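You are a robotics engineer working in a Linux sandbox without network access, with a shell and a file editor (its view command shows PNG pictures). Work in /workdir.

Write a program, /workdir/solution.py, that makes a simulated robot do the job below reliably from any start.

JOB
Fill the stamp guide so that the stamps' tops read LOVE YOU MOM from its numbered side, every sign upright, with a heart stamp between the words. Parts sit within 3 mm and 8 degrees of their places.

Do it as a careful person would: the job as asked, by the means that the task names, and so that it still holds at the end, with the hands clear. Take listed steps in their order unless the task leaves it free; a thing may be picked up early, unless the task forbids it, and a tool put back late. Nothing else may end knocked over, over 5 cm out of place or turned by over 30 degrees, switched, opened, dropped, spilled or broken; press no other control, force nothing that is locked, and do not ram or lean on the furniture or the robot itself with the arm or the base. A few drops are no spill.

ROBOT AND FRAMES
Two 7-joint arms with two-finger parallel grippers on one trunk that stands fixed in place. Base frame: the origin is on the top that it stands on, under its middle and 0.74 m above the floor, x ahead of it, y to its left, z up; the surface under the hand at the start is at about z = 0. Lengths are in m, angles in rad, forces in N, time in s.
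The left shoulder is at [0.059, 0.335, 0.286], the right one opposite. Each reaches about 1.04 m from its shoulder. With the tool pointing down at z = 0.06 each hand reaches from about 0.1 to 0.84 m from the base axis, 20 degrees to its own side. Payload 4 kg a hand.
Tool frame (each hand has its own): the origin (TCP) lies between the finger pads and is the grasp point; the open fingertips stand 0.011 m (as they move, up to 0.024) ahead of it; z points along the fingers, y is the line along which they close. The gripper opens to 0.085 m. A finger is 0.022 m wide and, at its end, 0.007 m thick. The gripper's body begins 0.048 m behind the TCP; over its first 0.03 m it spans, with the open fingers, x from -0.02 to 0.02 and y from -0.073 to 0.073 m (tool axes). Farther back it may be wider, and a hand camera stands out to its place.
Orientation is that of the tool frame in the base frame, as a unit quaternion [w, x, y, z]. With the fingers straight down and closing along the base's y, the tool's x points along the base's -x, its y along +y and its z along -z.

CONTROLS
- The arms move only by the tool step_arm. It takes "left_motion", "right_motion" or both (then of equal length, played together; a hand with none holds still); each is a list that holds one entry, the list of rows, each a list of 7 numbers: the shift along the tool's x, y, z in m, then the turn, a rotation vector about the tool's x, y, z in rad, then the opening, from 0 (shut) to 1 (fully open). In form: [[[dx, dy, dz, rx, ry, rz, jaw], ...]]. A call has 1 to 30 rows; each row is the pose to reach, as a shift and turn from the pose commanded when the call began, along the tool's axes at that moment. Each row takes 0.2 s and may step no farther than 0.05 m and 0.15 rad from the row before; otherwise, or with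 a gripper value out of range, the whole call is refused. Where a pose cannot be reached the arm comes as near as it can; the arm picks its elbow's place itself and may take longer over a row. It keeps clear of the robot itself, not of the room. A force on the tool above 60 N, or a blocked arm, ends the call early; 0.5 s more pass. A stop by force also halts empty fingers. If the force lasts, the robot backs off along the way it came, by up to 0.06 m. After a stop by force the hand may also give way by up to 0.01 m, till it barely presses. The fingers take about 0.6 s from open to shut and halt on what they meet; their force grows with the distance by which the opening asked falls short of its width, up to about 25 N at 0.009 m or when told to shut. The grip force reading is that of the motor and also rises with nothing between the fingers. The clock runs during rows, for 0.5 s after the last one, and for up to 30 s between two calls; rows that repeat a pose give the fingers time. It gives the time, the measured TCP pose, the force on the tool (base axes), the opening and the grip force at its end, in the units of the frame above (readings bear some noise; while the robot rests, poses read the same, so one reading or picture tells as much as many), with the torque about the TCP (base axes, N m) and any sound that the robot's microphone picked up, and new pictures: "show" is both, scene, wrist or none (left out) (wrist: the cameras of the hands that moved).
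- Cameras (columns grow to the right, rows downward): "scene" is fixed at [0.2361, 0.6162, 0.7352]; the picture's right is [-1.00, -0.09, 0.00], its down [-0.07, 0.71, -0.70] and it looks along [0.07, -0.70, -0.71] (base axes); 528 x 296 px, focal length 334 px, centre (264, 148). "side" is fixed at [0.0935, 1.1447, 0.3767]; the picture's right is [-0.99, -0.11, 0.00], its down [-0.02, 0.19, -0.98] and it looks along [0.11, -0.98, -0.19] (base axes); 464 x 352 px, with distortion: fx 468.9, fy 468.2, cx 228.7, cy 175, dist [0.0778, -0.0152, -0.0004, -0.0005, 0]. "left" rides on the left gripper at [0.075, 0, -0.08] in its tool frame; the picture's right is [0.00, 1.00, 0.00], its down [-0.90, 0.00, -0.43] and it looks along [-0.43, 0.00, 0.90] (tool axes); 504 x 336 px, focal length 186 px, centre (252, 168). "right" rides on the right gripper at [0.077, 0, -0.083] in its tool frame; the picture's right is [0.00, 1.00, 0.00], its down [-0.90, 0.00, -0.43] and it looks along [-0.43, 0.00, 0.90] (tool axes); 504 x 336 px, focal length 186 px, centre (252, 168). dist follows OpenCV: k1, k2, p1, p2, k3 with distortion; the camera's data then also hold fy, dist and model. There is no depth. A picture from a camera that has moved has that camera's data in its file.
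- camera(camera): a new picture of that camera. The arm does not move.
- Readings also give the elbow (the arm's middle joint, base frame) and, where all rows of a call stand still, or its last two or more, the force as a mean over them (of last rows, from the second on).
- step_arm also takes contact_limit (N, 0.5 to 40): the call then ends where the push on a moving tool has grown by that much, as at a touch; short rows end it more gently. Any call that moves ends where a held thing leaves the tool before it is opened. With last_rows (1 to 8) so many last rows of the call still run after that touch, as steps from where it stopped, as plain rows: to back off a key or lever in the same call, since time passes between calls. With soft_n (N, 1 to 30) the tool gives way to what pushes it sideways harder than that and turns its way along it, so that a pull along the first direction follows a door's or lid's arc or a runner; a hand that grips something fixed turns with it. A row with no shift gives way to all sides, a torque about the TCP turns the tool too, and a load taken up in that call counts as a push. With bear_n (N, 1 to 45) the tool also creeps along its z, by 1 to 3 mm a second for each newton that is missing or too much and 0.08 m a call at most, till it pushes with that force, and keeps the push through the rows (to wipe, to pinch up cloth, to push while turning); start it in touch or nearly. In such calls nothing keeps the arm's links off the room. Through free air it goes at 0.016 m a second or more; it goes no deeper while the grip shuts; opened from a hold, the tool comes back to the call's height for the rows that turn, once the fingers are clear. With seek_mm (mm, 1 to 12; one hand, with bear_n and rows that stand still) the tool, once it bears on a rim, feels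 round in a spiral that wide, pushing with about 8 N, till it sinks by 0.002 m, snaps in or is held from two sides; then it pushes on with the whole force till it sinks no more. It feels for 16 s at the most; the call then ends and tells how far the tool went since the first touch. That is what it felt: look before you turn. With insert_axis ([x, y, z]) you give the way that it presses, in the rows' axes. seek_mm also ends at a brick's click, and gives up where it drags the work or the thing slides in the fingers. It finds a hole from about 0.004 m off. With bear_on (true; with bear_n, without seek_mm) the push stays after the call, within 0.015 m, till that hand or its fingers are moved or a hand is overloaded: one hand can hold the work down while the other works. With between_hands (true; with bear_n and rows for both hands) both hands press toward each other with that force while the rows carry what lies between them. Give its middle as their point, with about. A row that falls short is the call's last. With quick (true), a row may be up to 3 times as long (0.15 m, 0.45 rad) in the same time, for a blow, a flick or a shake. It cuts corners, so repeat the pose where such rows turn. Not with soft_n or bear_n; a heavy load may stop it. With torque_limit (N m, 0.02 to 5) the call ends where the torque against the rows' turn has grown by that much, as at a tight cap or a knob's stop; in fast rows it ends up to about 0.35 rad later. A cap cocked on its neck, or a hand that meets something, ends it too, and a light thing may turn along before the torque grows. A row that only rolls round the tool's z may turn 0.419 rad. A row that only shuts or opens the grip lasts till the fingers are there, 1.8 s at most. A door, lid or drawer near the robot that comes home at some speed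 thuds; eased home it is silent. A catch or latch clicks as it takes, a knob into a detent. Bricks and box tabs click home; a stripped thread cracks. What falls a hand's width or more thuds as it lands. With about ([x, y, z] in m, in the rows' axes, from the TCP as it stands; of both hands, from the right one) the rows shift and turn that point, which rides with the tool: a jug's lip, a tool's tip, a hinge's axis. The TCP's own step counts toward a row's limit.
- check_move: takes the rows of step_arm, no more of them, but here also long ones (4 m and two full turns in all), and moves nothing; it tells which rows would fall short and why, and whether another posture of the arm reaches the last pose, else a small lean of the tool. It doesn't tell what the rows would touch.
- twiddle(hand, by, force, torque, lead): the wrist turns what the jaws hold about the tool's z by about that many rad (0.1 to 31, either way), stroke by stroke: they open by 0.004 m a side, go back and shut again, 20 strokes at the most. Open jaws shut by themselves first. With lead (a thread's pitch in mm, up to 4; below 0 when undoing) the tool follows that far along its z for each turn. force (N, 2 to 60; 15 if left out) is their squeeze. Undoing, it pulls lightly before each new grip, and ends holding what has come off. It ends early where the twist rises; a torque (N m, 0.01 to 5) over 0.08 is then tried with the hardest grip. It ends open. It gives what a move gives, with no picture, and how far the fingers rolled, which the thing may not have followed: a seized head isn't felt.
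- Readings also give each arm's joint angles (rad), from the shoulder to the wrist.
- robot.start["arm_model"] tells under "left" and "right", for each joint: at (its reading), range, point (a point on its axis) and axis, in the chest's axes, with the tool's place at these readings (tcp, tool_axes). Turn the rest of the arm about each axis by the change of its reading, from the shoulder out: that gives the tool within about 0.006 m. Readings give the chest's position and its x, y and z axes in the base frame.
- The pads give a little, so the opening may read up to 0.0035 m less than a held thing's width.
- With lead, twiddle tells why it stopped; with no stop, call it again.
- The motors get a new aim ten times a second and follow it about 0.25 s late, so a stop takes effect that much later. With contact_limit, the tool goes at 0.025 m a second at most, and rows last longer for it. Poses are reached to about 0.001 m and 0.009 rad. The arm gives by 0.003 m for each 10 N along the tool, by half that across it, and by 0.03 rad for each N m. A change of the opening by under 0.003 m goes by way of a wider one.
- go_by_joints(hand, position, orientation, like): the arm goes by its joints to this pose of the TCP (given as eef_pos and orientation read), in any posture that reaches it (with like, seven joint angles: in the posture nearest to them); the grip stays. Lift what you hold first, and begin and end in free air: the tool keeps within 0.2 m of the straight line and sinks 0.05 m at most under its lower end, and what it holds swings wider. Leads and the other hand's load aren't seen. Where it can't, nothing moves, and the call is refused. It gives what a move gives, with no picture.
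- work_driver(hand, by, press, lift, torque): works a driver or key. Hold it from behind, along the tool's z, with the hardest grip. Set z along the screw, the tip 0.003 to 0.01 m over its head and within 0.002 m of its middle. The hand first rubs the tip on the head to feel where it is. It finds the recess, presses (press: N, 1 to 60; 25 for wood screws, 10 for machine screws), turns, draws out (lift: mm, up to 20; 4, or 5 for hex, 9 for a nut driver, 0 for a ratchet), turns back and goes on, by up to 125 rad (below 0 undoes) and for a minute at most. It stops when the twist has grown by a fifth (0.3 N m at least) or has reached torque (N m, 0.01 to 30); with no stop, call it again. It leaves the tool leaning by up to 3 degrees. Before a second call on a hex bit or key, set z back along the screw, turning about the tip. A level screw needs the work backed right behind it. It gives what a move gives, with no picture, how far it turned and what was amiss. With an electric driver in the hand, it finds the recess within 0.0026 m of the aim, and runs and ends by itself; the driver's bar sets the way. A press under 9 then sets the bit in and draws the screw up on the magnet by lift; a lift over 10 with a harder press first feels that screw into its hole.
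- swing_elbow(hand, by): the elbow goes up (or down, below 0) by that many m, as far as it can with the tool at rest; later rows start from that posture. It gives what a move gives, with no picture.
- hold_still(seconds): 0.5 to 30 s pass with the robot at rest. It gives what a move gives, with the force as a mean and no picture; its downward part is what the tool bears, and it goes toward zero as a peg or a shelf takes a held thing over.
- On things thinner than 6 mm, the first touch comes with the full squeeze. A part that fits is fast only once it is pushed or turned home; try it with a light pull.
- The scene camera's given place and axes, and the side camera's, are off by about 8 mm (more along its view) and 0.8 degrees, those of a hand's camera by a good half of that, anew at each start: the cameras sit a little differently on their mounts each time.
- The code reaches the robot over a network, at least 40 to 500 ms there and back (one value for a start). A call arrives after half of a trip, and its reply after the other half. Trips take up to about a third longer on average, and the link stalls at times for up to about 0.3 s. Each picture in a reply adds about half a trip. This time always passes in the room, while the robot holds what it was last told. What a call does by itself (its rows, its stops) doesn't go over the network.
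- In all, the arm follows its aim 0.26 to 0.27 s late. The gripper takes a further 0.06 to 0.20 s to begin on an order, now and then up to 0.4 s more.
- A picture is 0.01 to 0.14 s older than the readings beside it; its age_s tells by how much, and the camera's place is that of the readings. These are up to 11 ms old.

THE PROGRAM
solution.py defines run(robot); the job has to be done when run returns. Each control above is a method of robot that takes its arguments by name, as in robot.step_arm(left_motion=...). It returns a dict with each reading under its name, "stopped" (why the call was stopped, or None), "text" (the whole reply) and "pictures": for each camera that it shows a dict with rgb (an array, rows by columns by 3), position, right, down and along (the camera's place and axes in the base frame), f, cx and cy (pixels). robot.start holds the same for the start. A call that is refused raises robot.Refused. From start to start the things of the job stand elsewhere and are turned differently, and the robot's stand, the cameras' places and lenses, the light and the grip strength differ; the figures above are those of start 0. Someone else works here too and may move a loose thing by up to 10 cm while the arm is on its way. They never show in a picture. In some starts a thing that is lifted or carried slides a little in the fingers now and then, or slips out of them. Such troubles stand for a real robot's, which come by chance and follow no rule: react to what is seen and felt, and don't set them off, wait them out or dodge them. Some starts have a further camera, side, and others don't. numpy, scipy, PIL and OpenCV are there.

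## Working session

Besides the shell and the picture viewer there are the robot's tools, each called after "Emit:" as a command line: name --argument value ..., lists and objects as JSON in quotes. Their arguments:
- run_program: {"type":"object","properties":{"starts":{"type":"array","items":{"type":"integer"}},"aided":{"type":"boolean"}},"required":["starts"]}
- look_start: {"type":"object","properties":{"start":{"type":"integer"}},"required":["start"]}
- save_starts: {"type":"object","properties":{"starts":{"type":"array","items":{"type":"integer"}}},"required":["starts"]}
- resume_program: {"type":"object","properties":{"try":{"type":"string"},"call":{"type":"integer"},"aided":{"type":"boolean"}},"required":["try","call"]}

Start 0 reads:
clock: 0.0
left_eef_pos: [0.4151, 0.1979, 0.3022]
left_orientation: [0.0, 0.0, 1.0, 0.0]
left_wrist_force: [-0.1, 0.0, 0.7]
left_torque: [0.0, -0.02, 0.01]
left_width: 0.0852
left_gripper_force: 0.2
left_joint angles: [-0.202, 0.251, -0.703, 1.651, 0.168, 1.3, 2.611]
left_elbow: [0.1557, 0.3574, 0.699]
right_eef_pos: [0.4363, -0.1452, 0.2794]
right_orientation: [0.0, 0.0, 1.0, 0.0]
right_wrist_force: [-0.1, 0.3, 0.1]
right_torque: [0.01, -0.01, 0.01]
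right_width: 0.085
right_gripper_force: 0.2
right_joint angles: [-0.003, 0.36, -0.637, 1.587, 0.22, 1.269, 2.473]
right_elbow: [0.2054, -0.3364, 0.6804]
chest position: [-0.0001, 0.0001, 0.2857]
chest axes: [[1.0, 0.0004, 0.0], [-0.0004, 1.0, 0.0], [0.0, 0.0, 1.0]]
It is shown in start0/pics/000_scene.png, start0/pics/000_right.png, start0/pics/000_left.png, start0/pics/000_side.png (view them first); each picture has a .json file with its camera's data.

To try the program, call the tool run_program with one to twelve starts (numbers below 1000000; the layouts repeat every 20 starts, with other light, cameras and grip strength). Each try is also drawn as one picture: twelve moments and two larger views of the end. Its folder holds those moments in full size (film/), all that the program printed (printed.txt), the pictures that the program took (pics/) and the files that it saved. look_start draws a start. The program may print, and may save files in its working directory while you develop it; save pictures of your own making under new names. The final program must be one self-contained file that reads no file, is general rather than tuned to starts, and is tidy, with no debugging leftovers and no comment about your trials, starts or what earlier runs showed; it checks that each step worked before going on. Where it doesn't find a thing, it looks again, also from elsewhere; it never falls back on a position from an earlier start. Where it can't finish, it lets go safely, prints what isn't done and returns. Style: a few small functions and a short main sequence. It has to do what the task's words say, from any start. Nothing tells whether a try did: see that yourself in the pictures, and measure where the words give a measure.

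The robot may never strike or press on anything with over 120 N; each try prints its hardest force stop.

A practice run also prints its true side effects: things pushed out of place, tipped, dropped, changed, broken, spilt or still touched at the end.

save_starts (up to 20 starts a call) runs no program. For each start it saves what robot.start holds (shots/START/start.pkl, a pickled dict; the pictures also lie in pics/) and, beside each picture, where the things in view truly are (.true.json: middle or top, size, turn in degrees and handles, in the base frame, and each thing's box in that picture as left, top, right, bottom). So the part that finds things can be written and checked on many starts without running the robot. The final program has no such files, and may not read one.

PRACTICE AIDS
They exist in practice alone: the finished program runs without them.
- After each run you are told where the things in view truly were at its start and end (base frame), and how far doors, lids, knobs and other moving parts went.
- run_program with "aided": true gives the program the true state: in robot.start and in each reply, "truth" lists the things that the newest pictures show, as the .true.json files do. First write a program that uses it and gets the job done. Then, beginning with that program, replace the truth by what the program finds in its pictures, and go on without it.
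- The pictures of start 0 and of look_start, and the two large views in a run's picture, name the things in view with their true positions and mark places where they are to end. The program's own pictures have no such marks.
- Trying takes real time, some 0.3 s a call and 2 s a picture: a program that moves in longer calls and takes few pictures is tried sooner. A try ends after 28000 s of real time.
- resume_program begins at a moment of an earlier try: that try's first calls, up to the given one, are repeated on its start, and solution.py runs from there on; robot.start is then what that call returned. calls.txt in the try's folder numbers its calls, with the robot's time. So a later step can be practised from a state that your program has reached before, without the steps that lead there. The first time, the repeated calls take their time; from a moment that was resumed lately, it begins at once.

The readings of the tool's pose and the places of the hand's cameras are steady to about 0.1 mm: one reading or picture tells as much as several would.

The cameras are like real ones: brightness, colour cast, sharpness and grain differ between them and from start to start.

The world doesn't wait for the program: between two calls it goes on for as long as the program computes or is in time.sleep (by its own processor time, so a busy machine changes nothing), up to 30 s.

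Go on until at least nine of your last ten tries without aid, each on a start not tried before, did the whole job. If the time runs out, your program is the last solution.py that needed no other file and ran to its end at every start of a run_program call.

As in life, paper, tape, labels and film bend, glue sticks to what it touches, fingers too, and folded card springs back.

```bash
cd /workdir; ls -laR . | head -50; for f in start0/pics/*.json; do echo $f; cat $f; echo; done; nproc; free -g; python3 -c "import cv2, scipy, numpy; print(cv2.__version__, scipy.__version__, numpy.__version__)"; pip list 2>/dev/null
```

```text
.:
total 16
drwxr-xr-x  4 agent agent 4096 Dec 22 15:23 .
drwxr-xr-x 22 root  root  4096 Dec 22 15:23 ..
drwxr-xr-x  2 agent agent 4096 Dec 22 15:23 pics
drwxr-xr-x  3 agent agent 4096 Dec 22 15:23 start0

./pics:
total 8
drwxr-xr-x 2 agent agent 4096 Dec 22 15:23 .
drwxr-xr-x 4 agent agent 4096 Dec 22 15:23 ..

./start0:
total 12
drwxr-xr-x 3 agent agent 4096 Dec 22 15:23 .
drwxr-xr-x 4 agent agent 4096 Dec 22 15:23 ..
drwxr-xr-x 2 agent agent 4096 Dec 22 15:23 pics

./start0/pics:
total 944
drwxr-xr-x 2 agent agent   4096 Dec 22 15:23 .
drwxr-xr-x 3 agent agent   4096 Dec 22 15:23 ..
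-rw-r--r-- 1 agent agent    194 Jan  1  1970 000_left.json
-rw-r--r-- 1 agent agent 231158 Jan  1  1970 000_left.png
-rw-r--r-- 1 agent agent    194 Jan  1  1970 000_right.json
-rw-r--r-- 1 agent agent 221106 Jan  1  1970 000_right.png
-rw-r--r-- 1 agent agent    197 Jan  1  1970 000_scene.json
-rw-r--r-- 1 agent agent 242974 Jan  1  1970 000_scene.png
-rw-r--r-- 1 agent agent    276 Jan  1  1970 000_side.json
-rw-r--r-- 1 agent agent 239702 Jan  1  1970 000_side.png
start0/pics/000_left.json
{"position": [0.3396, 0.1977, 0.382], "right": [-0.0025, 1.0, 0.0001], "down": [0.9025, 0.0022, 0.4308], "along": [0.4308, 0.0012, -0.9025], "f": 185.6, "cx": 252.0, "cy": 168.0, "age_s": 0.038}
start0/pics/000_right.json
{"position": [0.3597, -0.1453, 0.3626], "right": [-0.0021, 1.0, 0.0005], "down": [0.9024, 0.0017, 0.431], "along": [0.431, 0.0014, -0.9024], "f": 185.6, "cx": 252.0, "cy": 168.0, "age_s": 0.018}
start0/pics/000_scene.json
{"position": [0.2361, 0.6162, 0.7352], "right": [-0.9957, -0.093, 0.0], "down": [-0.0665, 0.7118, -0.6992], "along": [0.065, -0.6961, -0.7149], "f": 334.2, "cx": 264.0, "cy": 148.0, "age_s": 0.016}
start0/pics/000_side.json
{"position": [0.0935, 1.1447, 0.3767], "right": [-0.994, -0.109, 0.0], "down": [-0.0211, 0.1925, -0.9811], "along": [0.1069, -0.9752, -0.1937], "f": 468.9, "cx": 228.7, "cy": 175.0, "fy": 468.2, "dist": [0.0778, -0.0152, -0.0004, -0.0005, 0], "model": "radial", "age_s": 0.04}
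2
               total        used        free      shared  buff/cache   available
Mem:               3           0           3           0           0           3
Swap:              0           0           0
4.12.0 1.16.1 2.3.5
```

View /workdir/start0/pics/000_scene.png

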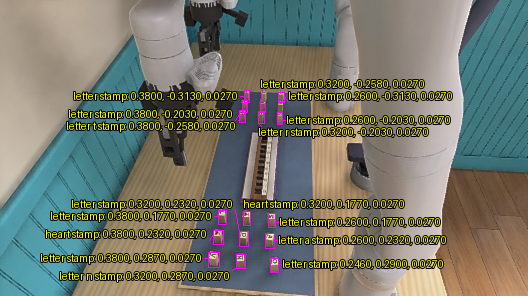

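View /workdir/start0/pics/000_right.png

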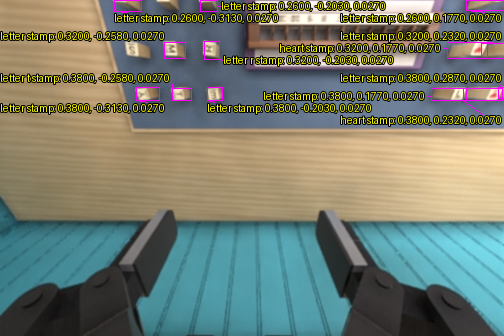

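View /workdir/start0/pics/000_left.png

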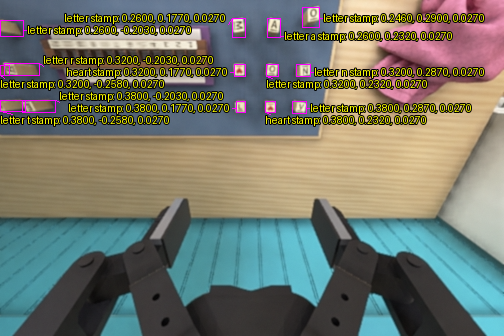

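View /workdir/start0/pics/000_side.png

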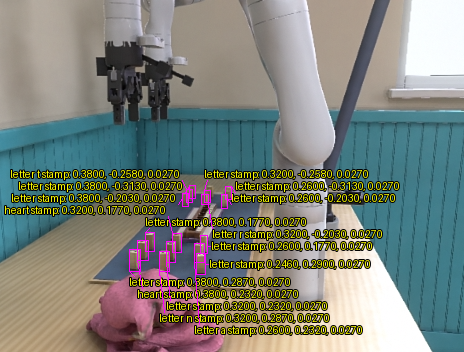

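Emit:
save_starts --starts '[0,1,2,3,4,5,6,7,8,9]'

```text
shots/0: start.pkl, pics/000_scene.true.json, pics/000_right.true.json, pics/000_left.true.json, pics/000_side.true.json
shots/1: start.pkl, pics/000_scene.true.json, pics/000_right.true.json, pics/000_left.true.json, pics/000_side.true.json
shots/2: start.pkl, pics/000_scene.true.json, pics/000_right.true.json, pics/000_left.true.json, pics/000_side.true.json
shots/3: start.pkl, pics/000_scene.true.json, pics/000_right.true.json, pics/000_left.true.json, pics/000_side.true.json
shots/4: start.pkl, pics/000_scene.true.json, pics/000_right.true.json, pics/000_left.true.json, pics/000_side.true.json
shots/5: start.pkl, pics/000_scene.true.json, pics/000_right.true.json, pics/000_left.true.json, pics/000_side.true.json
shots/6: start.pkl, pics/000_scene.true.json, pics/000_right.true.json, pics/000_left.true.json, pics/000_side.true.json
shots/7: start.pkl, pics/000_scene.true.json, pics/000_right.true.json, pics/000_left.true.json, pics/000_side.true.json
shots/8: start.pkl, pics/000_scene.true.json, pics/000_right.true.json, pics/000_left.true.json, pics/000_side.true.json
shots/9: start.pkl, pics/000_scene.true.json, pics/000_right.true.json, pics/000_left.true.json, pics/000_side.true.json
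```

```bash
cd /workdir; ls shots/0 shots/0/pics; cat shots/0/pics/000_scene.true.json; echo; python3 -c "
import pickle
d=pickle.load(open('shots/0/start.pkl','rb'))
for k,v in d.items():
    if k=='pictures':
        for c,p in v.items(): print(c,{a:(b if a!='rgb' else (b.shape,b.dtype)) for a,b in p.items()})
    else: print(k,repr(v))
"
```

```text
shots/0:
pics
start.pkl

shots/0/pics:
000_left.json
000_left.png
000_left.true.json
000_right.json
000_right.png
000_right.true.json
000_scene.json
000_scene.png
000_scene.true.json
000_side.json
000_side.png
000_side.true.json
{"time_s": 0.0, "things": [{"name": "letter stamp", "centre": [0.38, 0.177, 0.027], "size": [0.016, 0.016, 0.038], "yaw": 90.0, "tilt": 0, "foot_top_z": [0.008, 0.046], "box": [218, 210, 226, 224]}, {"name": "letter stamp", "centre": [0.26, -0.203, 0.027], "size": [0.016, 0.016, 0.038], "yaw": -87.0, "tilt": 0, "foot_top_z": [0.008, 0.046], "box": [277, 112, 282, 124]}, {"name": "letter stamp", "centre": [0.38, 0.287, 0.027], "size": [0.016, 0.016, 0.038], "yaw": 83.0, "tilt": 0, "foot_top_z": [0.008, 0.046], "box": [208, 252, 219, 267]}, {"name": "letter stamp", "centre": [0.38, -0.203, 0.027], "size": [0.016, 0.016, 0.038], "yaw": -84.0, "tilt": 0, "foot_top_z": [0.008, 0.046], "box": [239, 110, 245, 122]}, {"name": "heart stamp", "centre": [0.32, 0.177, 0.027], "size": [0.016, 0.016, 0.038], "yaw": -90.0, "tilt": 0, "foot_top_z": [0.008, 0.046], "box": [243, 211, 250, 225]}, {"name": "letter stamp", "centre": [0.38, -0.313, 0.027], "size": [0.016, 0.016, 0.038], "yaw": -174.0, "tilt": 0, "foot_top_z": [0.008, 0.046], "box": [244, 90, 249, 102]}, {"name": "letter stamp", "centre": [0.246, 0.29, 0.027], "size": [0.016, 0.016, 0.038], "yaw": 100.0, "tilt": 0, "foot_top_z": [0.008, 0.046], "box":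 [270, 258, 278, 272]}, {"name": "letter stamp", "centre": [0.26, -0.313, 0.027], "size": [0.016, 0.016, 0.038], "yaw": -6.0, "tilt": 0, "foot_top_z": [0.008, 0.046], "box": [278, 92, 284, 102]}, {"name": "heart stamp", "centre": [0.38, 0.232, 0.027], "size": [0.016, 0.016, 0.038], "yaw": -90.0, "tilt": 0, "foot_top_z": [0.008, 0.046], "box": [213, 230, 223, 244]}, {"name": "letter stamp", "centre": [0.32, -0.258, 0.027], "size": [0.016, 0.016, 0.038], "yaw": -3.0, "tilt": 0, "foot_top_z": [0.008, 0.046], "box": [260, 101, 265, 112]}, {"name": "letter stamp", "centre": [0.32, 0.232, 0.027], "size": [0.016, 0.016, 0.038], "yaw": 85.0, "tilt": 0, "foot_top_z": [0.008, 0.046], "box": [239, 231, 248, 246]}, {"name": "letter stamp", "centre": [0.26, 0.177, 0.027], "size": [0.016, 0.016, 0.038], "yaw": 6.0, "tilt": 0, "foot_top_z": [0.008, 0.046], "box": [268, 213, 275, 227]}, {"name": "letter t stamp", "centre": [0.38, -0.258, 0.027], "size": [0.016, 0.016, 0.038], "yaw": 3.0, "tilt": 0, "foot_top_z": [0.008, 0.046], "box": [242, 100, 247, 112]}, {"name": "letter r stamp", "centre": [0.32, -0.203, 0.027], "size": [0.016, 0.016, 0.038], "yaw": 172.0, "tilt": 0, "foot_top_z": [0.008, 0.046], "box": [258, 111, 264, 123]}, {"name": "letter n stamp", "centre": [0.32, 0.287, 0.027], "size": [0.016, 0.016, 0.038], "yaw": -82.0, "tilt": 0, "foot_top_z": [0.008, 0.046], "box": [236, 254, 245, 268]}, {"name": "letter a stamp", "centre": [0.26, 0.232, 0.027], "size": [0.016, 0.016, 0.038], "yaw": 83.0, "tilt": 0, "foot_top_z": [0.008, 0.046], "box": [265, 233, 274, 248]}]}
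stopped None
text 'clock: 0.0\nleft_eef_pos: [0.4151, 0.1979, 0.3022]\nleft_orientation: [0.0, 0.0, 1.0, 0.0]\nleft_wrist_force: [-0.1, 0.0, 0.7]\nleft_torque: [0.0, -0.02, 0.01]\nleft_width: 0.0852\nleft_gripper_force: 0.2\nleft_joint angles: [-0.202, 0.251, -0.703, 1.651, 0.168, 1.3, 2.611]\nleft_elbow: [0.1557, 0.3574, 0.699]\nright_eef_pos: [0.4363, -0.1452, 0.2794]\nright_orientation: [0.0, 0.0, 1.0, 0.0]\nright_wrist_force: [-0.1, 0.3, 0.1]\nright_torque: [0.01, -0.01, 0.01]\nright_width: 0.085\nright_gripper_force: 0.2\nright_joint angles: [-0.003, 0.36, -0.637, 1.587, 0.22, 1.269, 2.473]\nright_elbow: [0.2054, -0.3364, 0.6804]\nchest position: [-0.0001, 0.0001, 0.2857]\nchest axes: [[1.0, 0.0004, 0.0], [-0.0004, 1.0, 0.0], [0.0, 0.0, 1.0]]'
clock 0.0
left_eef_pos [0.4151, 0.1979, 0.3022]
left_orientation [0.0, 0.0, 1.0, 0.0]
left_wrist_force [-0.1, 0.0, 0.7]
left_torque [0.0, -0.02, 0.01]
left_width 0.0852
left_gripper_force 0.2
left_joint angles [-0.202, 0.251, -0.703, 1.651, 0.168, 1.3, 2.611]
left_elbow [0.1557, 0.3574, 0.699]
right_eef_pos [0.4363, -0.1452, 0.2794]
right_orientation [0.0, 0.0, 1.0, 0.0]
right_wrist_force [-0.1, 0.3, 0.1]
right_torque [0.01, -0.01, 0.01]
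right_width 0.085
right_gripper_force 0.2
right_joint angles [-0.003, 0.36, -0.637, 1.587, 0.22, 1.269, 2.473]
right_elbow [0.2054, -0.3364, 0.6804]
chest position [-0.0001, 0.0001, 0.2857]
chest axes [[1.0, 0.0004, 0.0], [-0.0004, 1.0, 0.0], [0.0, 0.0, 1.0]]
scene {'position': array([0.2361, 0.6162, 0.7352]), 'right': array([-0.9957, -0.093 ,  0.    ]), 'down': array([-0.0665,  0.7118, -0.6992]), 'along': array([ 0.065 , -0.6961, -0.7149]), 'f': 334.2, 'cx': 264.0, 'cy': 148.0, 'age_s': 0.016, 'rgb': ((296, 528, 3), dtype('uint8'))}
right {'position': array([ 0.3597, -0.1453,  0.3626]), 'right': array([-2.1e-03,  1.0e+00,  5.0e-04]), 'down': array([0.9024, 0.0017, 0.431 ]), 'along': array([ 0.431 ,  0.0014, -0.9024]), 'f': 185.6, 'cx': 252.0, 'cy': 168.0, 'age_s': 0.018, 'rgb': ((336, 504, 3), dtype('uint8'))}
left {'position': array([0.3396, 0.1977, 0.382 ]), 'right': array([-2.5e-03,  1.0e+00,  1.0e-04]), 'down': array([0.9025, 0.0022, 0.4308]), 'along': array([ 0.4308,  0.0012, -0.9025]), 'f': 185.6, 'cx': 252.0, 'cy': 168.0, 'age_s': 0.038, 'rgb': ((336, 504, 3), dtype('uint8'))}
side {'position': array([0.0935, 1.1447, 0.3767]), 'right': array([-0.994, -0.109,  0.   ]), 'down': array([-0.0211,  0.1925, -0.9811]), 'along': array([ 0.1069, -0.9752, -0.1937]), 'f': 468.9, 'cx': 228.7, 'cy': 175.0, 'fy': 468.2, 'dist': array([ 0.0778, -0.0152, -0.0004, -0.0005,  0.    ]), 'model': 'radial', 'age_s': 0.04, 'rgb': ((352, 464, 3), dtype('uint8'))}
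arm_model {'left': {'at': [-0.20159, 0.25063, -0.70284, 1.65143, 0.16703, 1.30079, 2.61049], 'range': [[-3.05433, 3.05433], [-2.19911, 2.19911], [-3.05433, 3.05433], [0.03491, 2.53073], [-3.05433, 3.05433], [-2.04204, 2.04204], [-3.05433, 3.05433]], 'point': [[0.06, 0.33, -0.1283], [0.0589, 0.3353, 0.0], [0.1088, 0.352, 0.2038], [0.157, 0.3568, 0.4087], [0.3273, 0.2496, 0.3541], [0.4153, 0.1978, 0.3259], [0.4152, 0.1976, 0.1584]], 'axis': [[0.0, 0.0, -1.0], [-0.2002, 0.9797, 0.0], [0.243, 0.0497, 0.9688], [0.4608, 0.8729, -0.1603], [0.8313, -0.4878, -0.2666], [0.5061, 0.8625, -0.0001], [0.0, -0.0001, -1.0]], 'slides': [False, False, False, False, False, False, False], 'tcp': [0.4152, 0.1976, 0.0164], 'tool_axes': [[-1.0, -0.0004, 0.0], [-0.0004, 1.0, -0.0001], [0.0, -0.0001, -1.0]]}, 'right': {'at': [-0.00314, 0.35901, -0.63635, 1.58616, 0.22044, 1.26885, 2.47313], 'range': [[-3.05433, 3.05433], [-2.19911, 2.19911], [-3.05433, 3.05433], [0.03491, 2.53073], [-3.05433, 3.05433], [-2.04204, 2.04204], [-3.05433, 3.05433]], 'point': [[0.06, -0.33, -0.1283], [0.06, -0.3354, 0.0], [0.1339, -0.342, 0.197], [0.2043, -0.3371, 0.3953], [0.3569, -0.2086, 0.3347], [0.4362, -0.1457, 0.3033], [0.4361, -0.1455, 0.1358]], 'axis': [[0.0, 0.0, 1.0], [0.0031, 1.0, 0.0], [-0.3514, 0.0011, -0.9362], [-0.5539, 0.806, 0.2089], [-0.7493, -0.5919, 0.297], [-0.6199, 0.7847, 0.0001], [-0.0003, -0.0003, 1.0]], 'slides': [False, False, False, False, False, False, False], 'tcp': [0.4362, -0.1455, -0.0063], 'tool_axes': [[-1.0, -0.0002, -0.0003], [-0.0002, 1.0, 0.0003], [0.0003, 0.0003, -1.0]]}}
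```

```bash
cd /workdir; mkdir -p dev; cat > dev/mont.py <<'E'
import pickle, numpy as np, cv2, json
for cam in ['scene','left','right']:
    ims=[]
    for s in range(10):
        d=pickle.load(open(f'shots/{s}/start.pkl','rb'))
        p=d['pictures'][cam]
        if cam=='scene': print(s,d['left_eef_pos'],d['right_eef_pos'],d['left_orientation'],list(d['pictures']),p['position'],p['rgb'].shape,p['f'])
        else: print(s,cam,p['rgb'].shape,p['f'],p['position']-np.array(d[cam+'_eef_pos']),p['along'],p.get('dist'))
        ims.append(cv2.resize(p['rgb'],(504,336)))
    ims+= [np.zeros_like(ims[0])]*2
    M=np.vstack([np.hstack(ims[i:i+3]) for i in range(0,12,3)])
    cv2.imwrite(f'dev/m_{cam}.png',M[...,::-1])
E
python3 dev/mont.py
```

```text
0 [0.4151, 0.1979, 0.3022] [0.4363, -0.1452, 0.2794] [0.0, 0.0, 1.0, 0.0] ['scene', 'right', 'left', 'side'] [0.2361 0.6162 0.7352] (296, 528, 3) 334.2
1 [0.5025, 0.4172, 0.3366] [0.3711, -0.0621, 0.3111] [0.0, 0.0, 1.0, 0.0] ['scene', 'right', 'left', 'side'] [0.2756 0.6231 0.8811] (296, 528, 3) 406.6
2 [0.4707, 0.2714, 0.3332] [0.4447, -0.1172, 0.2495] [0.0, 0.0, 1.0, 0.0] ['scene', 'right', 'left', 'side'] [ 0.6174 -0.349   0.8347] (296, 528, 3) 329.6
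3 [0.4293, 0.1645, 0.291] [0.4308, -0.1603, 0.3507] [0.0, 0.0, 1.0, 0.0] ['scene', 'right', 'left', 'side'] [0.3617 0.7031 0.6083] (296, 528, 3) 363.5
4 [0.4231, 0.1793, 0.3129] [0.43, -0.1631, 0.3493] [0.0, 0.0, 1.0, 0.0] ['scene', 'right', 'left', 'side'] [0.1479 0.6493 0.6928] (296, 528, 3) 350.3
5 [0.4717, 0.2698, 0.3065] [0.439, -0.1365, 0.3353] [0.0, 0.0, 1.0, 0.0] ['scene', 'right', 'left', 'side'] [0.2557 0.5815 0.8172] (296, 528, 3) 396.7
6 [0.4286, 0.1663, 0.2938] [0.4977, -0.2179, 0.2568] [0.0, 0.0, 1.0, 0.0] ['scene', 'right', 'left', 'side'] [0.2159 0.7005 0.5967] (296, 528, 3) 358.5
7 [0.4939, 0.3864, 0.2975] [0.3763, -0.0083, 0.2973] [0.001, 0.0, 1.0, 0.0] ['scene', 'right', 'left', 'side'] [0.3668 0.9363 1.0145] (296, 528, 3) 406.6
8 [0.4038, 0.2201, 0.2959] [0.3675, -0.0795, 0.3433] [0.0, -0.001, 1.0, 0.0] ['scene', 'right', 'left', 'side'] [ 0.2343 -0.5257  0.8143] (296, 528, 3) 309.3
9 [0.4242, 0.1774, 0.3001] [0.4847, -0.2458, 0.3123] [0.0, 0.0, 1.0, 0.0] ['scene', 'right', 'left', 'side'] [0.2297 1.0109 0.7606] (296, 528, 3) 406.6
0 left (336, 504, 3) 185.6 [-0.0755 -0.0002  0.0798] [ 0.4308  0.0012 -0.9025] None
1 left (336, 504, 3) 185.6 [-0.0768  0.      0.0825] [ 4.307e-01 -7.000e-04 -9.024e-01] None
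2 left (336, 504, 3) 185.6 [-7.67e-02 -1.00e-04  8.27e-02] [ 4.287e-01 -1.000e-04 -9.034e-01] None
3 left (336, 504, 3) 185.6 [-0.0767  0.0004  0.0828] [ 0.4308 -0.0011 -0.9024] None
4 left (336, 504, 3) 185.6 [-0.0765  0.      0.0828] [ 0.4301  0.0014 -0.9028] None
5 left (336, 504, 3) 185.6 [-7.67e-02 -1.00e-04  8.29e-02] [ 4.292e-01  2.000e-04 -9.032e-01] None
6 left (336, 504, 3) 185.6 [-0.0767 -0.0002  0.0827] [ 4.294e-01  9.000e-04 -9.031e-01] None
7 left (336, 504, 3) 185.6 [-0.0771 -0.0003  0.0824] [ 4.319e-01  3.000e-04 -9.019e-01] None
8 left (336, 504, 3) 185.6 [-0.077   0.      0.0828] [ 0.4317  0.     -0.902 ] None
9 left (336, 504, 3) 185.6 [-7.69e-02 -1.00e-04  8.30e-02] [ 4.303e-01 -1.000e-04 -9.028e-01] None
0 right (336, 504, 3) 185.6 [-0.0766 -0.0001  0.0832] [ 0.431   0.0014 -0.9024] None
1 right (336, 504, 3) 185.6 [-0.0778  0.0005  0.0832] [ 0.4326 -0.0013 -0.9016] None
2 right (336, 504, 3) 185.6 [-0.0764  0.0002  0.0832] [ 4.293e-01  3.000e-04 -9.032e-01] None
3 right (336, 504, 3) 185.6 [-0.0773  0.      0.0833] [ 4.307e-01 -9.000e-04 -9.024e-01] None
4 right (336, 504, 3) 185.6 [-0.0771  0.0008  0.0834] [ 0.4301  0.0018 -0.9028] None
5 right (336, 504, 3) 185.6 [-0.0769  0.0005  0.0835] [ 4.291e-01  5.000e-04 -9.033e-01] None
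6 right (336, 504, 3) 185.6 [-0.0764 -0.0007  0.0834] [ 4.290e-01  9.000e-04 -9.033e-01] None
7 right (336, 504, 3) 185.6 [-0.0768 -0.0005  0.0833] [ 0.4294  0.001  -0.9031] None
8 right (336, 504, 3) 185.6 [-0.0763 -0.0007  0.0834] [ 4.312e-01  7.000e-04 -9.022e-01] None
9 right (336, 504, 3) 185.6 [-0.0771  0.0006  0.0832] [ 4.318e-01 -5.000e-04 -9.020e-01] None
```

View /workdir/dev/m_scene.png

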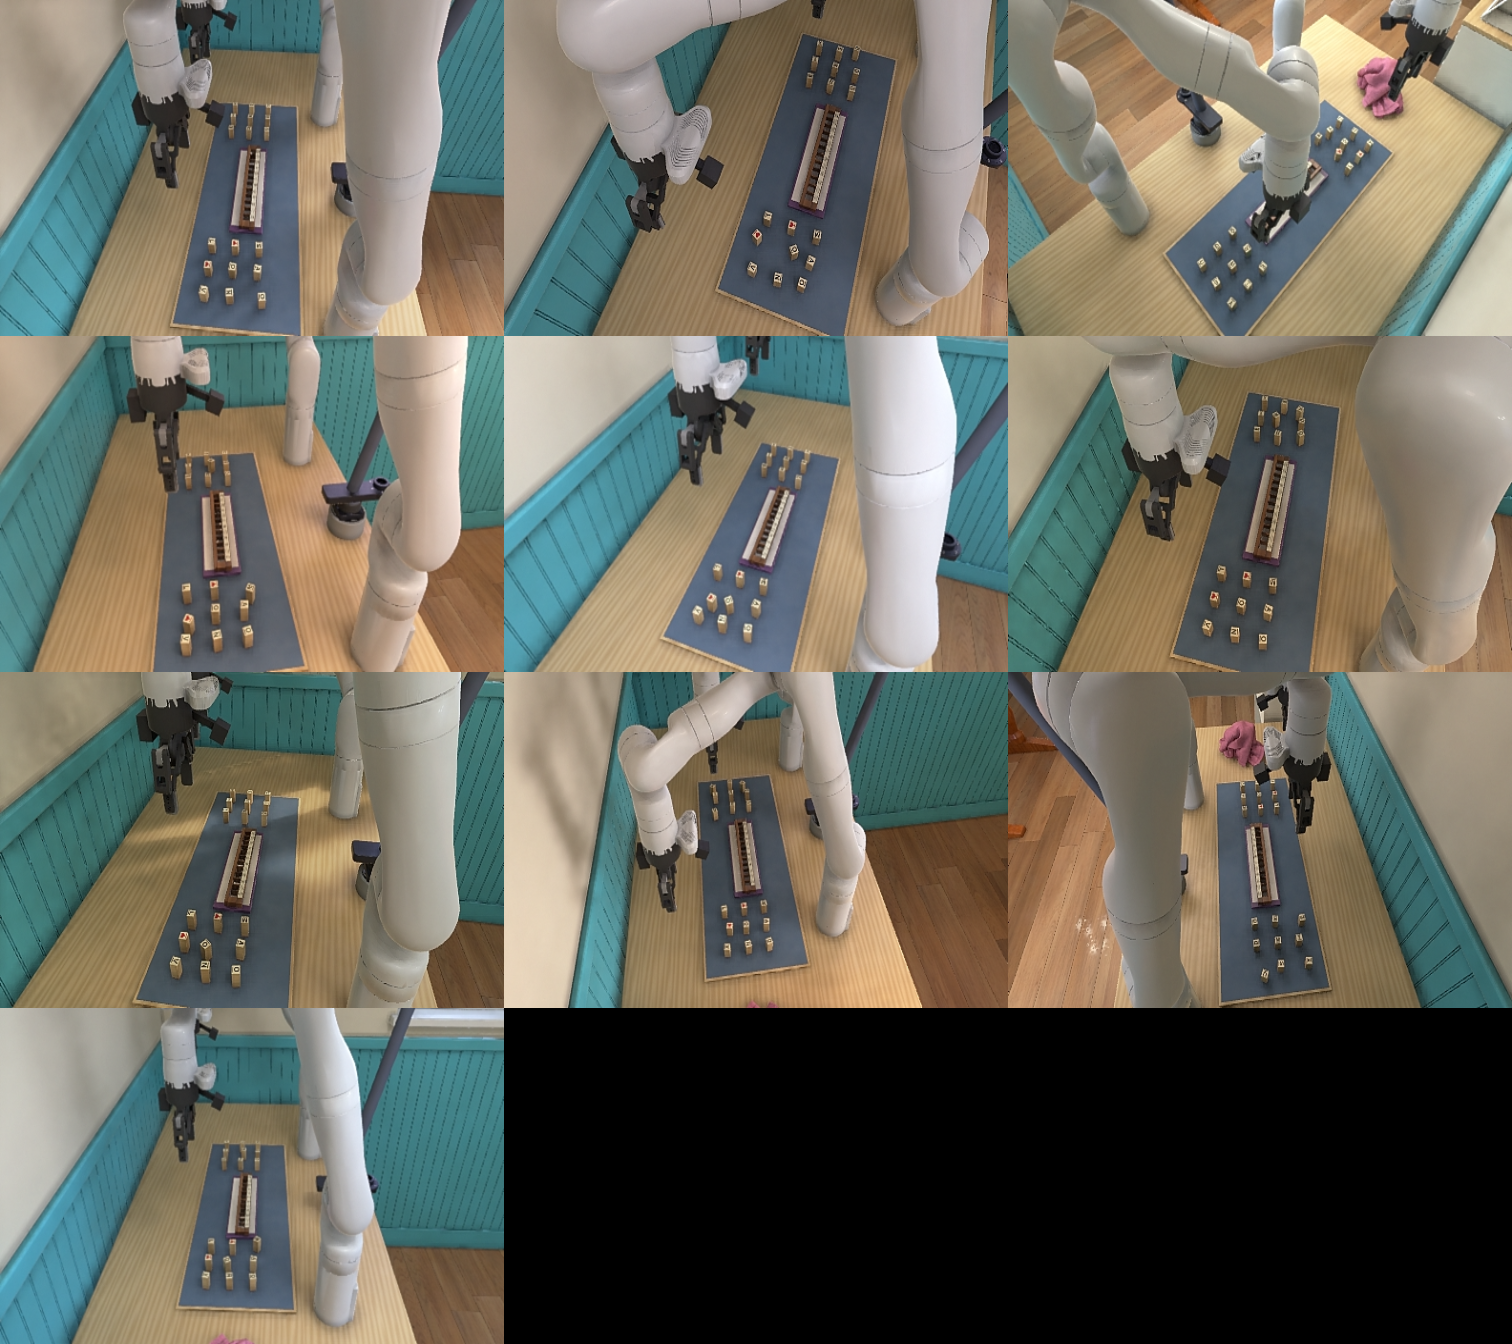

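View /workdir/dev/m_left.png

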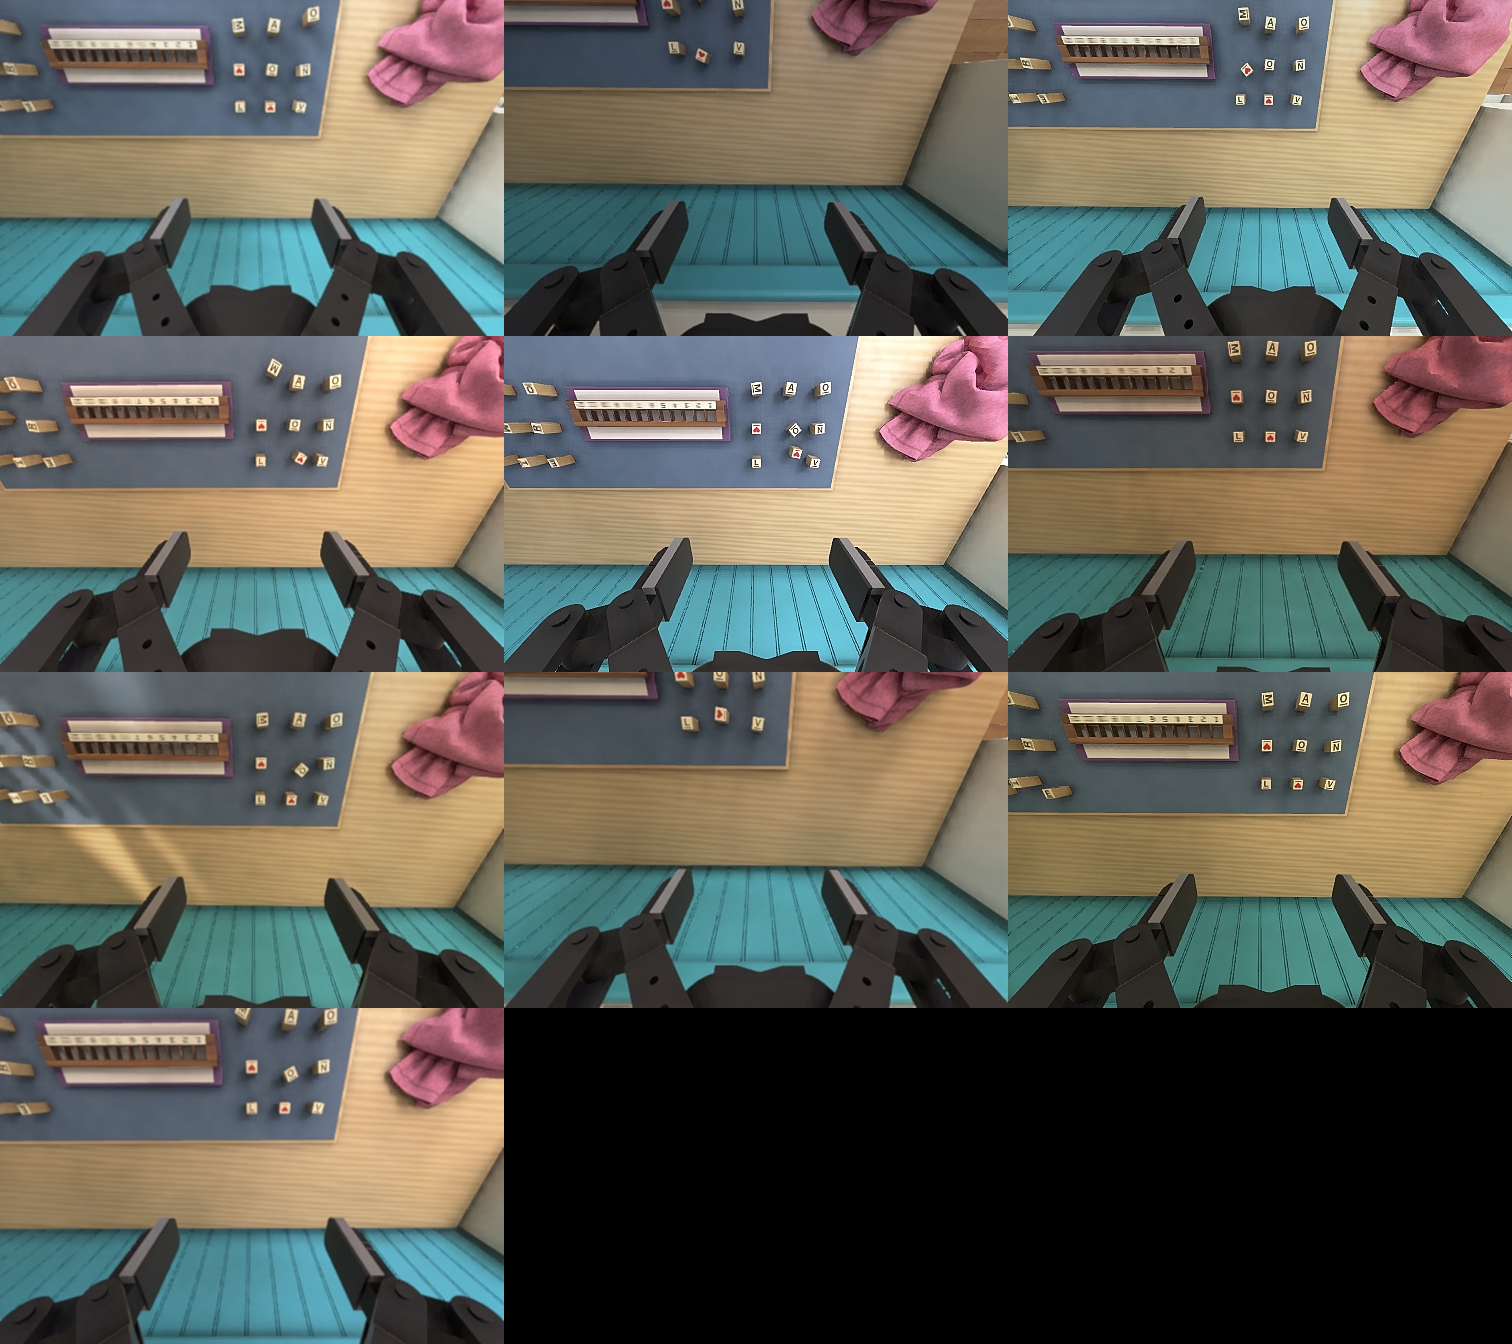

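```bash
cd /workdir; cat > dev/tr.py <<'E'
import json,glob
for s in range(10):
    T={}
    for f in glob.glob(f'shots/{s}/pics/*.true.json'):
        j=json.load(open(f))
        if s==0: print(f,[k for k in j])
        for t in j['things']:
            T[(t['name'],tuple(t.get('centre',t.get('top',[]))))]=t
    print('start',s,len(T))
    for k,t in sorted(T.items(),key=lambda x:(x[0][1][1]>0,x[0][1])):
        if s<4 or 'stamp' not in t['name'] or 'guide' in t['name']: print('  ',{a:b for a,b in t.items() if a not in('box',)} if t['size'][0]!=.016 else (t['name'],t['centre'],t['yaw']))
    import numpy as np
    c=np.array([t['centre'] for t in T.values() if t['size'][0]==.016]); print(c.min(0),c.max(0))
E
python3 dev/tr.py
```

```text
shots/0/pics/000_side.true.json ['time_s', 'things']
shots/0/pics/000_scene.true.json ['time_s', 'things']
shots/0/pics/000_right.true.json ['time_s', 'things']
shots/0/pics/000_left.true.json ['time_s', 'things']
start 0 16
   ('letter stamp', [0.26, -0.313, 0.027], -6.0)
   ('letter stamp', [0.26, -0.203, 0.027], -87.0)
   ('letter stamp', [0.32, -0.258, 0.027], -3.0)
   ('letter r stamp', [0.32, -0.203, 0.027], 172.0)
   ('letter stamp', [0.38, -0.313, 0.027], -174.0)
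   ('letter t stamp', [0.38, -0.258, 0.027], 3.0)
   ('letter stamp', [0.38, -0.203, 0.027], -84.0)
   ('letter stamp', [0.246, 0.29, 0.027], 100.0)
   ('letter stamp', [0.26, 0.177, 0.027], 6.0)
   ('letter a stamp', [0.26, 0.232, 0.027], 83.0)
   ('heart stamp', [0.32, 0.177, 0.027], -90.0)
   ('letter stamp', [0.32, 0.232, 0.027], 85.0)
   ('letter n stamp', [0.32, 0.287, 0.027], -82.0)
   ('letter stamp', [0.38, 0.177, 0.027], 90.0)
   ('heart stamp', [0.38, 0.232, 0.027], -90.0)
   ('letter stamp', [0.38, 0.287, 0.027], 83.0)
[ 0.246 -0.313  0.027] [0.38  0.29  0.027]
start 1 16
   ('letter d stamp', [0.26, -0.158, 0.027], 89.0)
   ('letter stamp', [0.26, -0.103, 0.027], -87.0)
   ('letter stamp', [0.273, -0.231, 0.027], -98.0)
   ('letter s stamp', [0.32, -0.213, 0.027], -97.0)
   ('letter stamp', [0.32, -0.158, 0.027], -3.0)
   ('letter r stamp', [0.32, -0.103, 0.027], 172.0)
   ('letter stamp', [0.38, -0.213, 0.027], -174.0)
   ('letter t stamp', [0.38, -0.158, 0.027], 3.0)
   ('letter stamp', [0.38, -0.103, 0.027], -84.0)
   ('letter stamp', [0.26, 0.277, 0.027], 6.0)
   ('letter stamp', [0.267, 0.379, 0.027], -93.0)
   ('letter stamp', [0.302, 0.324, 0.027], 128.0)
   ('heart stamp', [0.32, 0.277, 0.027], -90.0)
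   ('letter stamp', [0.38, 0.277, 0.027], 90.0)
   ('letter stamp', [0.38, 0.387, 0.027], 83.0)
   ('heart stamp', [0.391, 0.322, 0.027], 64.0)
[ 0.26  -0.231  0.027] [0.391 0.387 0.027]
start 2 16
   ('letter stamp', [0.31, -0.263, 0.027], -6.0)
   ('letter d stamp', [0.31, -0.208, 0.027], 89.0)
   ('letter stamp', [0.31, -0.153, 0.027], -87.0)
   ('letter s stamp', [0.37, -0.263, 0.027], -97.0)
   ('letter stamp', [0.37, -0.208, 0.027], -3.0)
   ('letter r stamp', [0.37, -0.153, 0.027], 172.0)
   ('letter stamp', [0.43, -0.263, 0.027], -174.0)
   ('letter t stamp', [0.43, -0.208, 0.027], 3.0)
   ('letter stamp', [0.43, -0.153, 0.027], -84.0)
   ('letter stamp', [0.298, 0.238, 0.027], -177.0)
   ('letter stamp', [0.31, 0.337, 0.027], 100.0)
   ('letter stamp', [0.37, 0.282, 0.027], 85.0)
   ('heart stamp', [0.378, 0.241, 0.027], -50.0)
   ('letter stamp', [0.43, 0.227, 0.027], 90.0)
   ('heart stamp', [0.43, 0.282, 0.027], -90.0)
   ('letter stamp', [0.43, 0.337, 0.027], 83.0)
[ 0.298 -0.263  0.027] [0.43  0.337 0.027]
start 3 16
   ('letter stamp', [0.31, -0.313, 0.027], -6.0)
   ('letter stamp', [0.31, -0.203, 0.027], -87.0)
   {'name': 'stamp guide', 'centre': [0.35, -0.013, 0.021], 'size': [0.28, 0.09, 0.025], 'yaw': -90.0, 'tilt': 0, 'foot_top_z': [0.008, 0.033]}
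   ('letter stamp', [0.357, -0.275, 0.027], -50.0)
   ('letter r stamp', [0.37, -0.203, 0.027], 172.0)
   ('letter stamp', [0.43, -0.313, 0.027], -174.0)
   ('letter stamp', [0.43, -0.203, 0.027], -84.0)
   ('letter stamp', [0.292, 0.195, 0.027], -118.0)
   ('letter a stamp', [0.31, 0.232, 0.027], 83.0)
   ('letter stamp', [0.31, 0.287, 0.027], 100.0)
   ('heart stamp', [0.37, 0.177, 0.027], -90.0)
   ('letter stamp', [0.37, 0.232, 0.027], 85.0)
   ('letter n stamp', [0.37, 0.287, 0.027], -82.0)
   ('heart stamp', [0.425, 0.248, 0.027], -116.0)
   ('letter stamp', [0.43, 0.177, 0.027], 90.0)
   ('letter stamp', [0.43, 0.287, 0.027], 83.0)
[ 0.292 -0.313  0.027] [0.43  0.287 0.027]
start 4 16
[ 0.31  -0.313  0.027] [0.43  0.287 0.027]
start 5 16
[ 0.307 -0.263  0.027] [0.43  0.337 0.027]
start 6 16
[ 0.31  -0.313  0.027] [0.43  0.287 0.027]
start 7 16
   {'name': 'stamp guide', 'centre': [0.3, 0.087, 0.021], 'size': [0.28, 0.09, 0.025], 'yaw': -90.0, 'tilt': 0, 'foot_top_z': [0.008, 0.033]}
[ 0.26  -0.199  0.027] [0.387 0.387 0.027]
start 8 16
[ 0.26  -0.28   0.027] [0.398 0.337 0.027]
start 9 16
[ 0.252 -0.313  0.027] [0.38  0.287 0.027]
```

Emit:
look_start --start 0

```text
clock: 0.0
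left_eef_pos: [0.4151, 0.1979, 0.3022]
left_orientation: [0.0, 0.0, 1.0, 0.0]
left_wrist_force: [-0.1, 0.0, 0.7]
left_torque: [0.0, -0.02, 0.01]
left_width: 0.0852
left_gripper_force: 0.2
left_joint angles: [-0.202, 0.251, -0.703, 1.651, 0.168, 1.3, 2.611]
left_elbow: [0.1557, 0.3574, 0.699]
right_eef_pos: [0.4363, -0.1452, 0.2794]
right_orientation: [0.0, 0.0, 1.0, 0.0]
right_wrist_force: [-0.1, 0.3, 0.1]
right_torque: [0.01, -0.01, 0.01]
right_width: 0.085
right_gripper_force: 0.2
right_joint angles: [-0.003, 0.36, -0.637, 1.587, 0.22, 1.269, 2.473]
right_elbow: [0.2054, -0.3364, 0.6804]
chest position: [-0.0001, 0.0001, 0.2857]
chest axes: [[1.0, 0.0004, 0.0], [-0.0004, 1.0, 0.0], [0.0, 0.0, 1.0]]
pictures: runs/002_start0/pics/000_scene.png, runs/002_start0/pics/000_right.png, runs/002_start0/pics/000_left.png, runs/002_start0/pics/000_side.png
```

```bash
cd /workdir; cat > dev/lib0.py <<'E'
import numpy as np, pickle
from scipy.spatial.transform import Rotation as Rot
def pose(r,h):
    w,x,y,z=r[h+'_orientation']
    return np.array(r[h+'_eef_pos'],float),Rot.from_quat([x,y,z,w]).as_matrix()
def down(yaw,tilt=0.):
    return Rot.from_euler('z',yaw).as_matrix()@np.diag([-1.,1,-1])@Rot.from_euler('y',tilt).as_matrix()
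class H:
    def __init__(s,robot,h):
        s.robot=robot;s.h=h;s.r=robot.start;s.jaw=1.;s.log=[]
    def go(s,p,R,jaw=None,step=.04,turn=.14,**kw):
        p0,R0=pose(s.r,s.h)
        d=R0.T@(np.array(p)-p0);w=Rot.from_matrix(R0.T@R).as_rotvec()
        n=int(max(1,np.ceil(np.linalg.norm(d)/step),np.ceil(np.linalg.norm(w)/turn)))
        if jaw is not None:s.jaw=jaw
        rows=[[*map(float,d*k/n),*map(float,w*k/n),s.jaw] for k in range(1,n+1)]
        s.r=s.robot.step_arm(**{s.h+'_motion':[rows]},**kw)
        p1,R1=pose(s.r,s.h)
        print(s.h,'t',s.r['clock'],'err',np.round((p1-p)*1e3,1),np.round(Rot.from_matrix(R1@R.T).as_rotvec(),3),s.r['stopped'],s.r[s.h+'_joint angles'],s.r[s.h+'_wrist_force'],s.r[s.h+'_width'])
        return s.r
    def shot(s):
        r=s.robot.camera(camera=s.h)
        s.log.append((s.r,r))
        return r
E
cat > solution.py <<'E'
import sys,os
sys.path.insert(0,'/workdir/dev')
from lib0 import *
def run(robot):
    print(os.getcwd(),dir(robot))
    L=H(robot,'left');R=H(robot,'right')
    R.go([.35,-.35,.25],down(0))
    for p,y,t in [((.36,.232,.16),0,0),((.36,.232,.09),0,0),((.32,.27,.09),np.pi/2,0),((.36,.232,.12),0,0),((.32,.19,.09),-np.pi/2,0),((.34,-.013,.13),0,0),((.34,.05,.075),0,0),((.375,.05,.075),0,0),((.375,-.07,.075),0,0),((.30,.0,.075),-np.pi/2,0),((.34,.05,.075),0,0),((.30,.1,.075),np.pi/2,0),((.40,.07,.075),0,.45)]:
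        L.go(p,down(y,t)); L.go(p,down(y,t)); r=L.shot()
    print(r['text'],r.keys()); print(L.r['text']); print(r.get('truth'))
    pickle.dump(L.log,open('log.pkl','wb'))
E
```

```text
(no output)
```

Emit:
run_program --starts '[0]' --aided true

```text
start 0: the program ran to its end; ended at 51 s after 40 calls; force stops 0; side effects: none; picture: runs/003_start0/film.png
truly, at the start (base frame, m): letter stamp middle [0.38, 0.177, 0.027], turned 90.0 degrees; letter stamp middle [0.26, -0.203, 0.027], turned -87.0 degrees; letter stamp middle [0.38, 0.287, 0.027], turned 83.0 degrees; letter stamp middle [0.38, -0.203, 0.027], turned -84.0 degrees; heart stamp middle [0.32, 0.177, 0.027], turned -90.0 degrees; letter stamp middle [0.38, -0.313, 0.027], turned -174.0 degrees; letter stamp middle [0.246, 0.29, 0.027], turned 100.0 degrees; letter stamp middle [0.26, -0.313, 0.027], turned -6.0 degrees; heart stamp middle [0.38, 0.232, 0.027], turned -90.0 degrees; letter stamp middle [0.32, -0.258, 0.027], turned -3.0 degrees; letter stamp middle [0.32, 0.232, 0.027], turned 85.0 degrees; letter stamp middle [0.26, 0.177, 0.027], turned 6.0 degrees; letter t stamp middle [0.38, -0.258, 0.027], turned 3.0 degrees; letter r stamp middle [0.32, -0.203, 0.027], turned 172.0 degrees; letter n stamp middle [0.32, 0.287, 0.027], turned -82.0 degrees; letter a stamp middle [0.26, 0.232, 0.027], turned 83.0 degrees
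truly, at the end (base frame, m): letter stamp middle [0.38, 0.177, 0.027], turned 90.0 degrees; letter stamp middle [0.26, -0.203, 0.027], turned -87.0 degrees; letter stamp middle [0.38, 0.287, 0.027], turned 83.0 degrees; letter stamp middle [0.38, -0.203, 0.027], turned -84.0 degrees; heart stamp middle [0.32, 0.177, 0.027], turned -90.0 degrees; letter stamp middle [0.38, -0.313, 0.027], turned -174.0 degrees; letter stamp middle [0.246, 0.29, 0.027], turned 100.0 degrees; letter stamp middle [0.26, -0.313, 0.027], turned -6.0 degrees; heart stamp middle [0.38, 0.232, 0.027], turned -90.0 degrees; letter stamp middle [0.32, -0.258, 0.027], turned -3.0 degrees; letter stamp middle [0.32, 0.232, 0.027], turned 85.0 degrees; letter stamp middle [0.26, 0.177, 0.027], turned 6.0 degrees; stamp guide middle [0.3, -0.013, 0.021], turned -90.0 degrees; letter stamp project board middle [0.3, -0.013, 0.004], turned -90.0 degrees; letter a stamp middle [0.26, 0.232, 0.027], turned 83.0 degrees; letter s stamp middle [0.32, -0.313, 0.027], turned -97.0 degrees
, -0.3815, 0.703]
left joints allow a turn about the tool's z of: [1.396, -6.283]
chest position: [-0.0001, 0.0001, 0.2857]
chest axes: [[1.0, 0.0, 0.0], [0.0, 1.0, 0.0], [0.0, 0.0, 1.0]]
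[{'name': 'letter stamp', 'centre': [0.38, 0.177, 0.027], 'size': [0.016, 0.016, 0.038], 'yaw': 90.0, 'tilt': 0, 'foot_top_z': [0.008, 0.046]}, {'name': 'letter stamp', 'centre': [0.26, -0.203, 0.027], 'size': [0.016, 0.016, 0.038], 'yaw': -87.0, 'tilt': 0, 'foot_top_z': [0.008, 0.046]}, {'name': 'letter stamp', 'centre': [0.38, 0.287, 0.027], 'size': [0.016, 0.016, 0.038], 'yaw': 83.0, 'tilt': 0, 'foot_top_z': [0.008, 0.046]}, {'name': 'letter stamp', 'centre': [0.38, -0.203, 0.027], 'size': [0.016, 0.016, 0.038], 'yaw': -84.0, 'tilt': 0, 'foot_top_z': [0.008, 0.046]}, {'name': 'heart stamp', 'centre': [0.32, 0.177, 0.027], 'size': [0.016, 0.016, 0.038], 'yaw': -90.0, 'tilt': 0, 'foot_top_z': [0.008, 0.046]}, {'name': 'letter stamp', 'centre': [0.38, -0.313, 0.027], 'size': [0.016, 0.016, 0.038], 'yaw': -174.0, 'tilt': 0, 'foot_top_z': [0.008, 0.046]}, {'name': 'letter stamp', 'centre': [0.246, 0.29, 0.027], 'size': [0.016, 0.016, 0.038], 'yaw': 100.0, 'tilt': 0, 'foot_top_z': [0.008, 0.046]}, {'name': 'letter stamp', 'centre': [0.26, -0.313, 0.027], 'size': [0.016, 0.016, 0.038], 'yaw': -6.0, 'tilt': 0, 'foot_top_z': [0.008, 0.046]}, {'name': 'heart stamp', 'centre': [0.38, 0.232, 0.027], 'size': [0.016, 0.016, 0.038], 'yaw': -90.0, 'tilt': 0, 'foot_top_z': [0.008, 0.046]}, {'name': 'letter stamp', 'centre': [0.32, -0.258, 0.027], 'size': [0.016, 0.016, 0.038], 'yaw': -3.0, 'tilt': 0, 'foot_top_z': [0.008, 0.046]}, {'name': 'letter stamp', 'centre': [0.32, 0.232, 0.027], 'size': [0.016, 0.016, 0.038], 'yaw': 85.0, 'tilt': 0, 'foot_top_z': [0.008, 0.046]}, {'name': 'letter stamp', 'centre': [0.26, 0.177, 0.027], 'size': [0.016, 0.016, 0.038], 'yaw': 6.0, 'tilt': 0, 'foot_top_z': [0.008, 0.046]}, {'name': 'stamp guide', 'centre': [0.3, -0.013, 0.021], 'size': [0.28, 0.09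, 0.025], 'yaw': -90.0, 'tilt': 0, 'foot_top_z': [0.008, 0.033]}, {'name': 'letter stamp project board', 'centre': [0.3, -0.013, 0.004], 'size': [0.72, 0.3, 0.008], 'yaw': -90.0, 'tilt': 0, 'foot_top_z': [0.0, 0.008]}, {'name': 'letter a stamp', 'centre': [0.26, 0.232, 0.027], 'size': [0.016, 0.016, 0.038], 'yaw': 83.0, 'tilt': 0, 'foot_top_z': [0.008, 0.046]}, {'name': 'letter s stamp', 'centre': [0.32, -0.313, 0.027], 'size': [0.016, 0.016, 0.038], 'yaw': -97.0, 'tilt': 0, 'foot_top_z': [0.008, 0.046]}]
```

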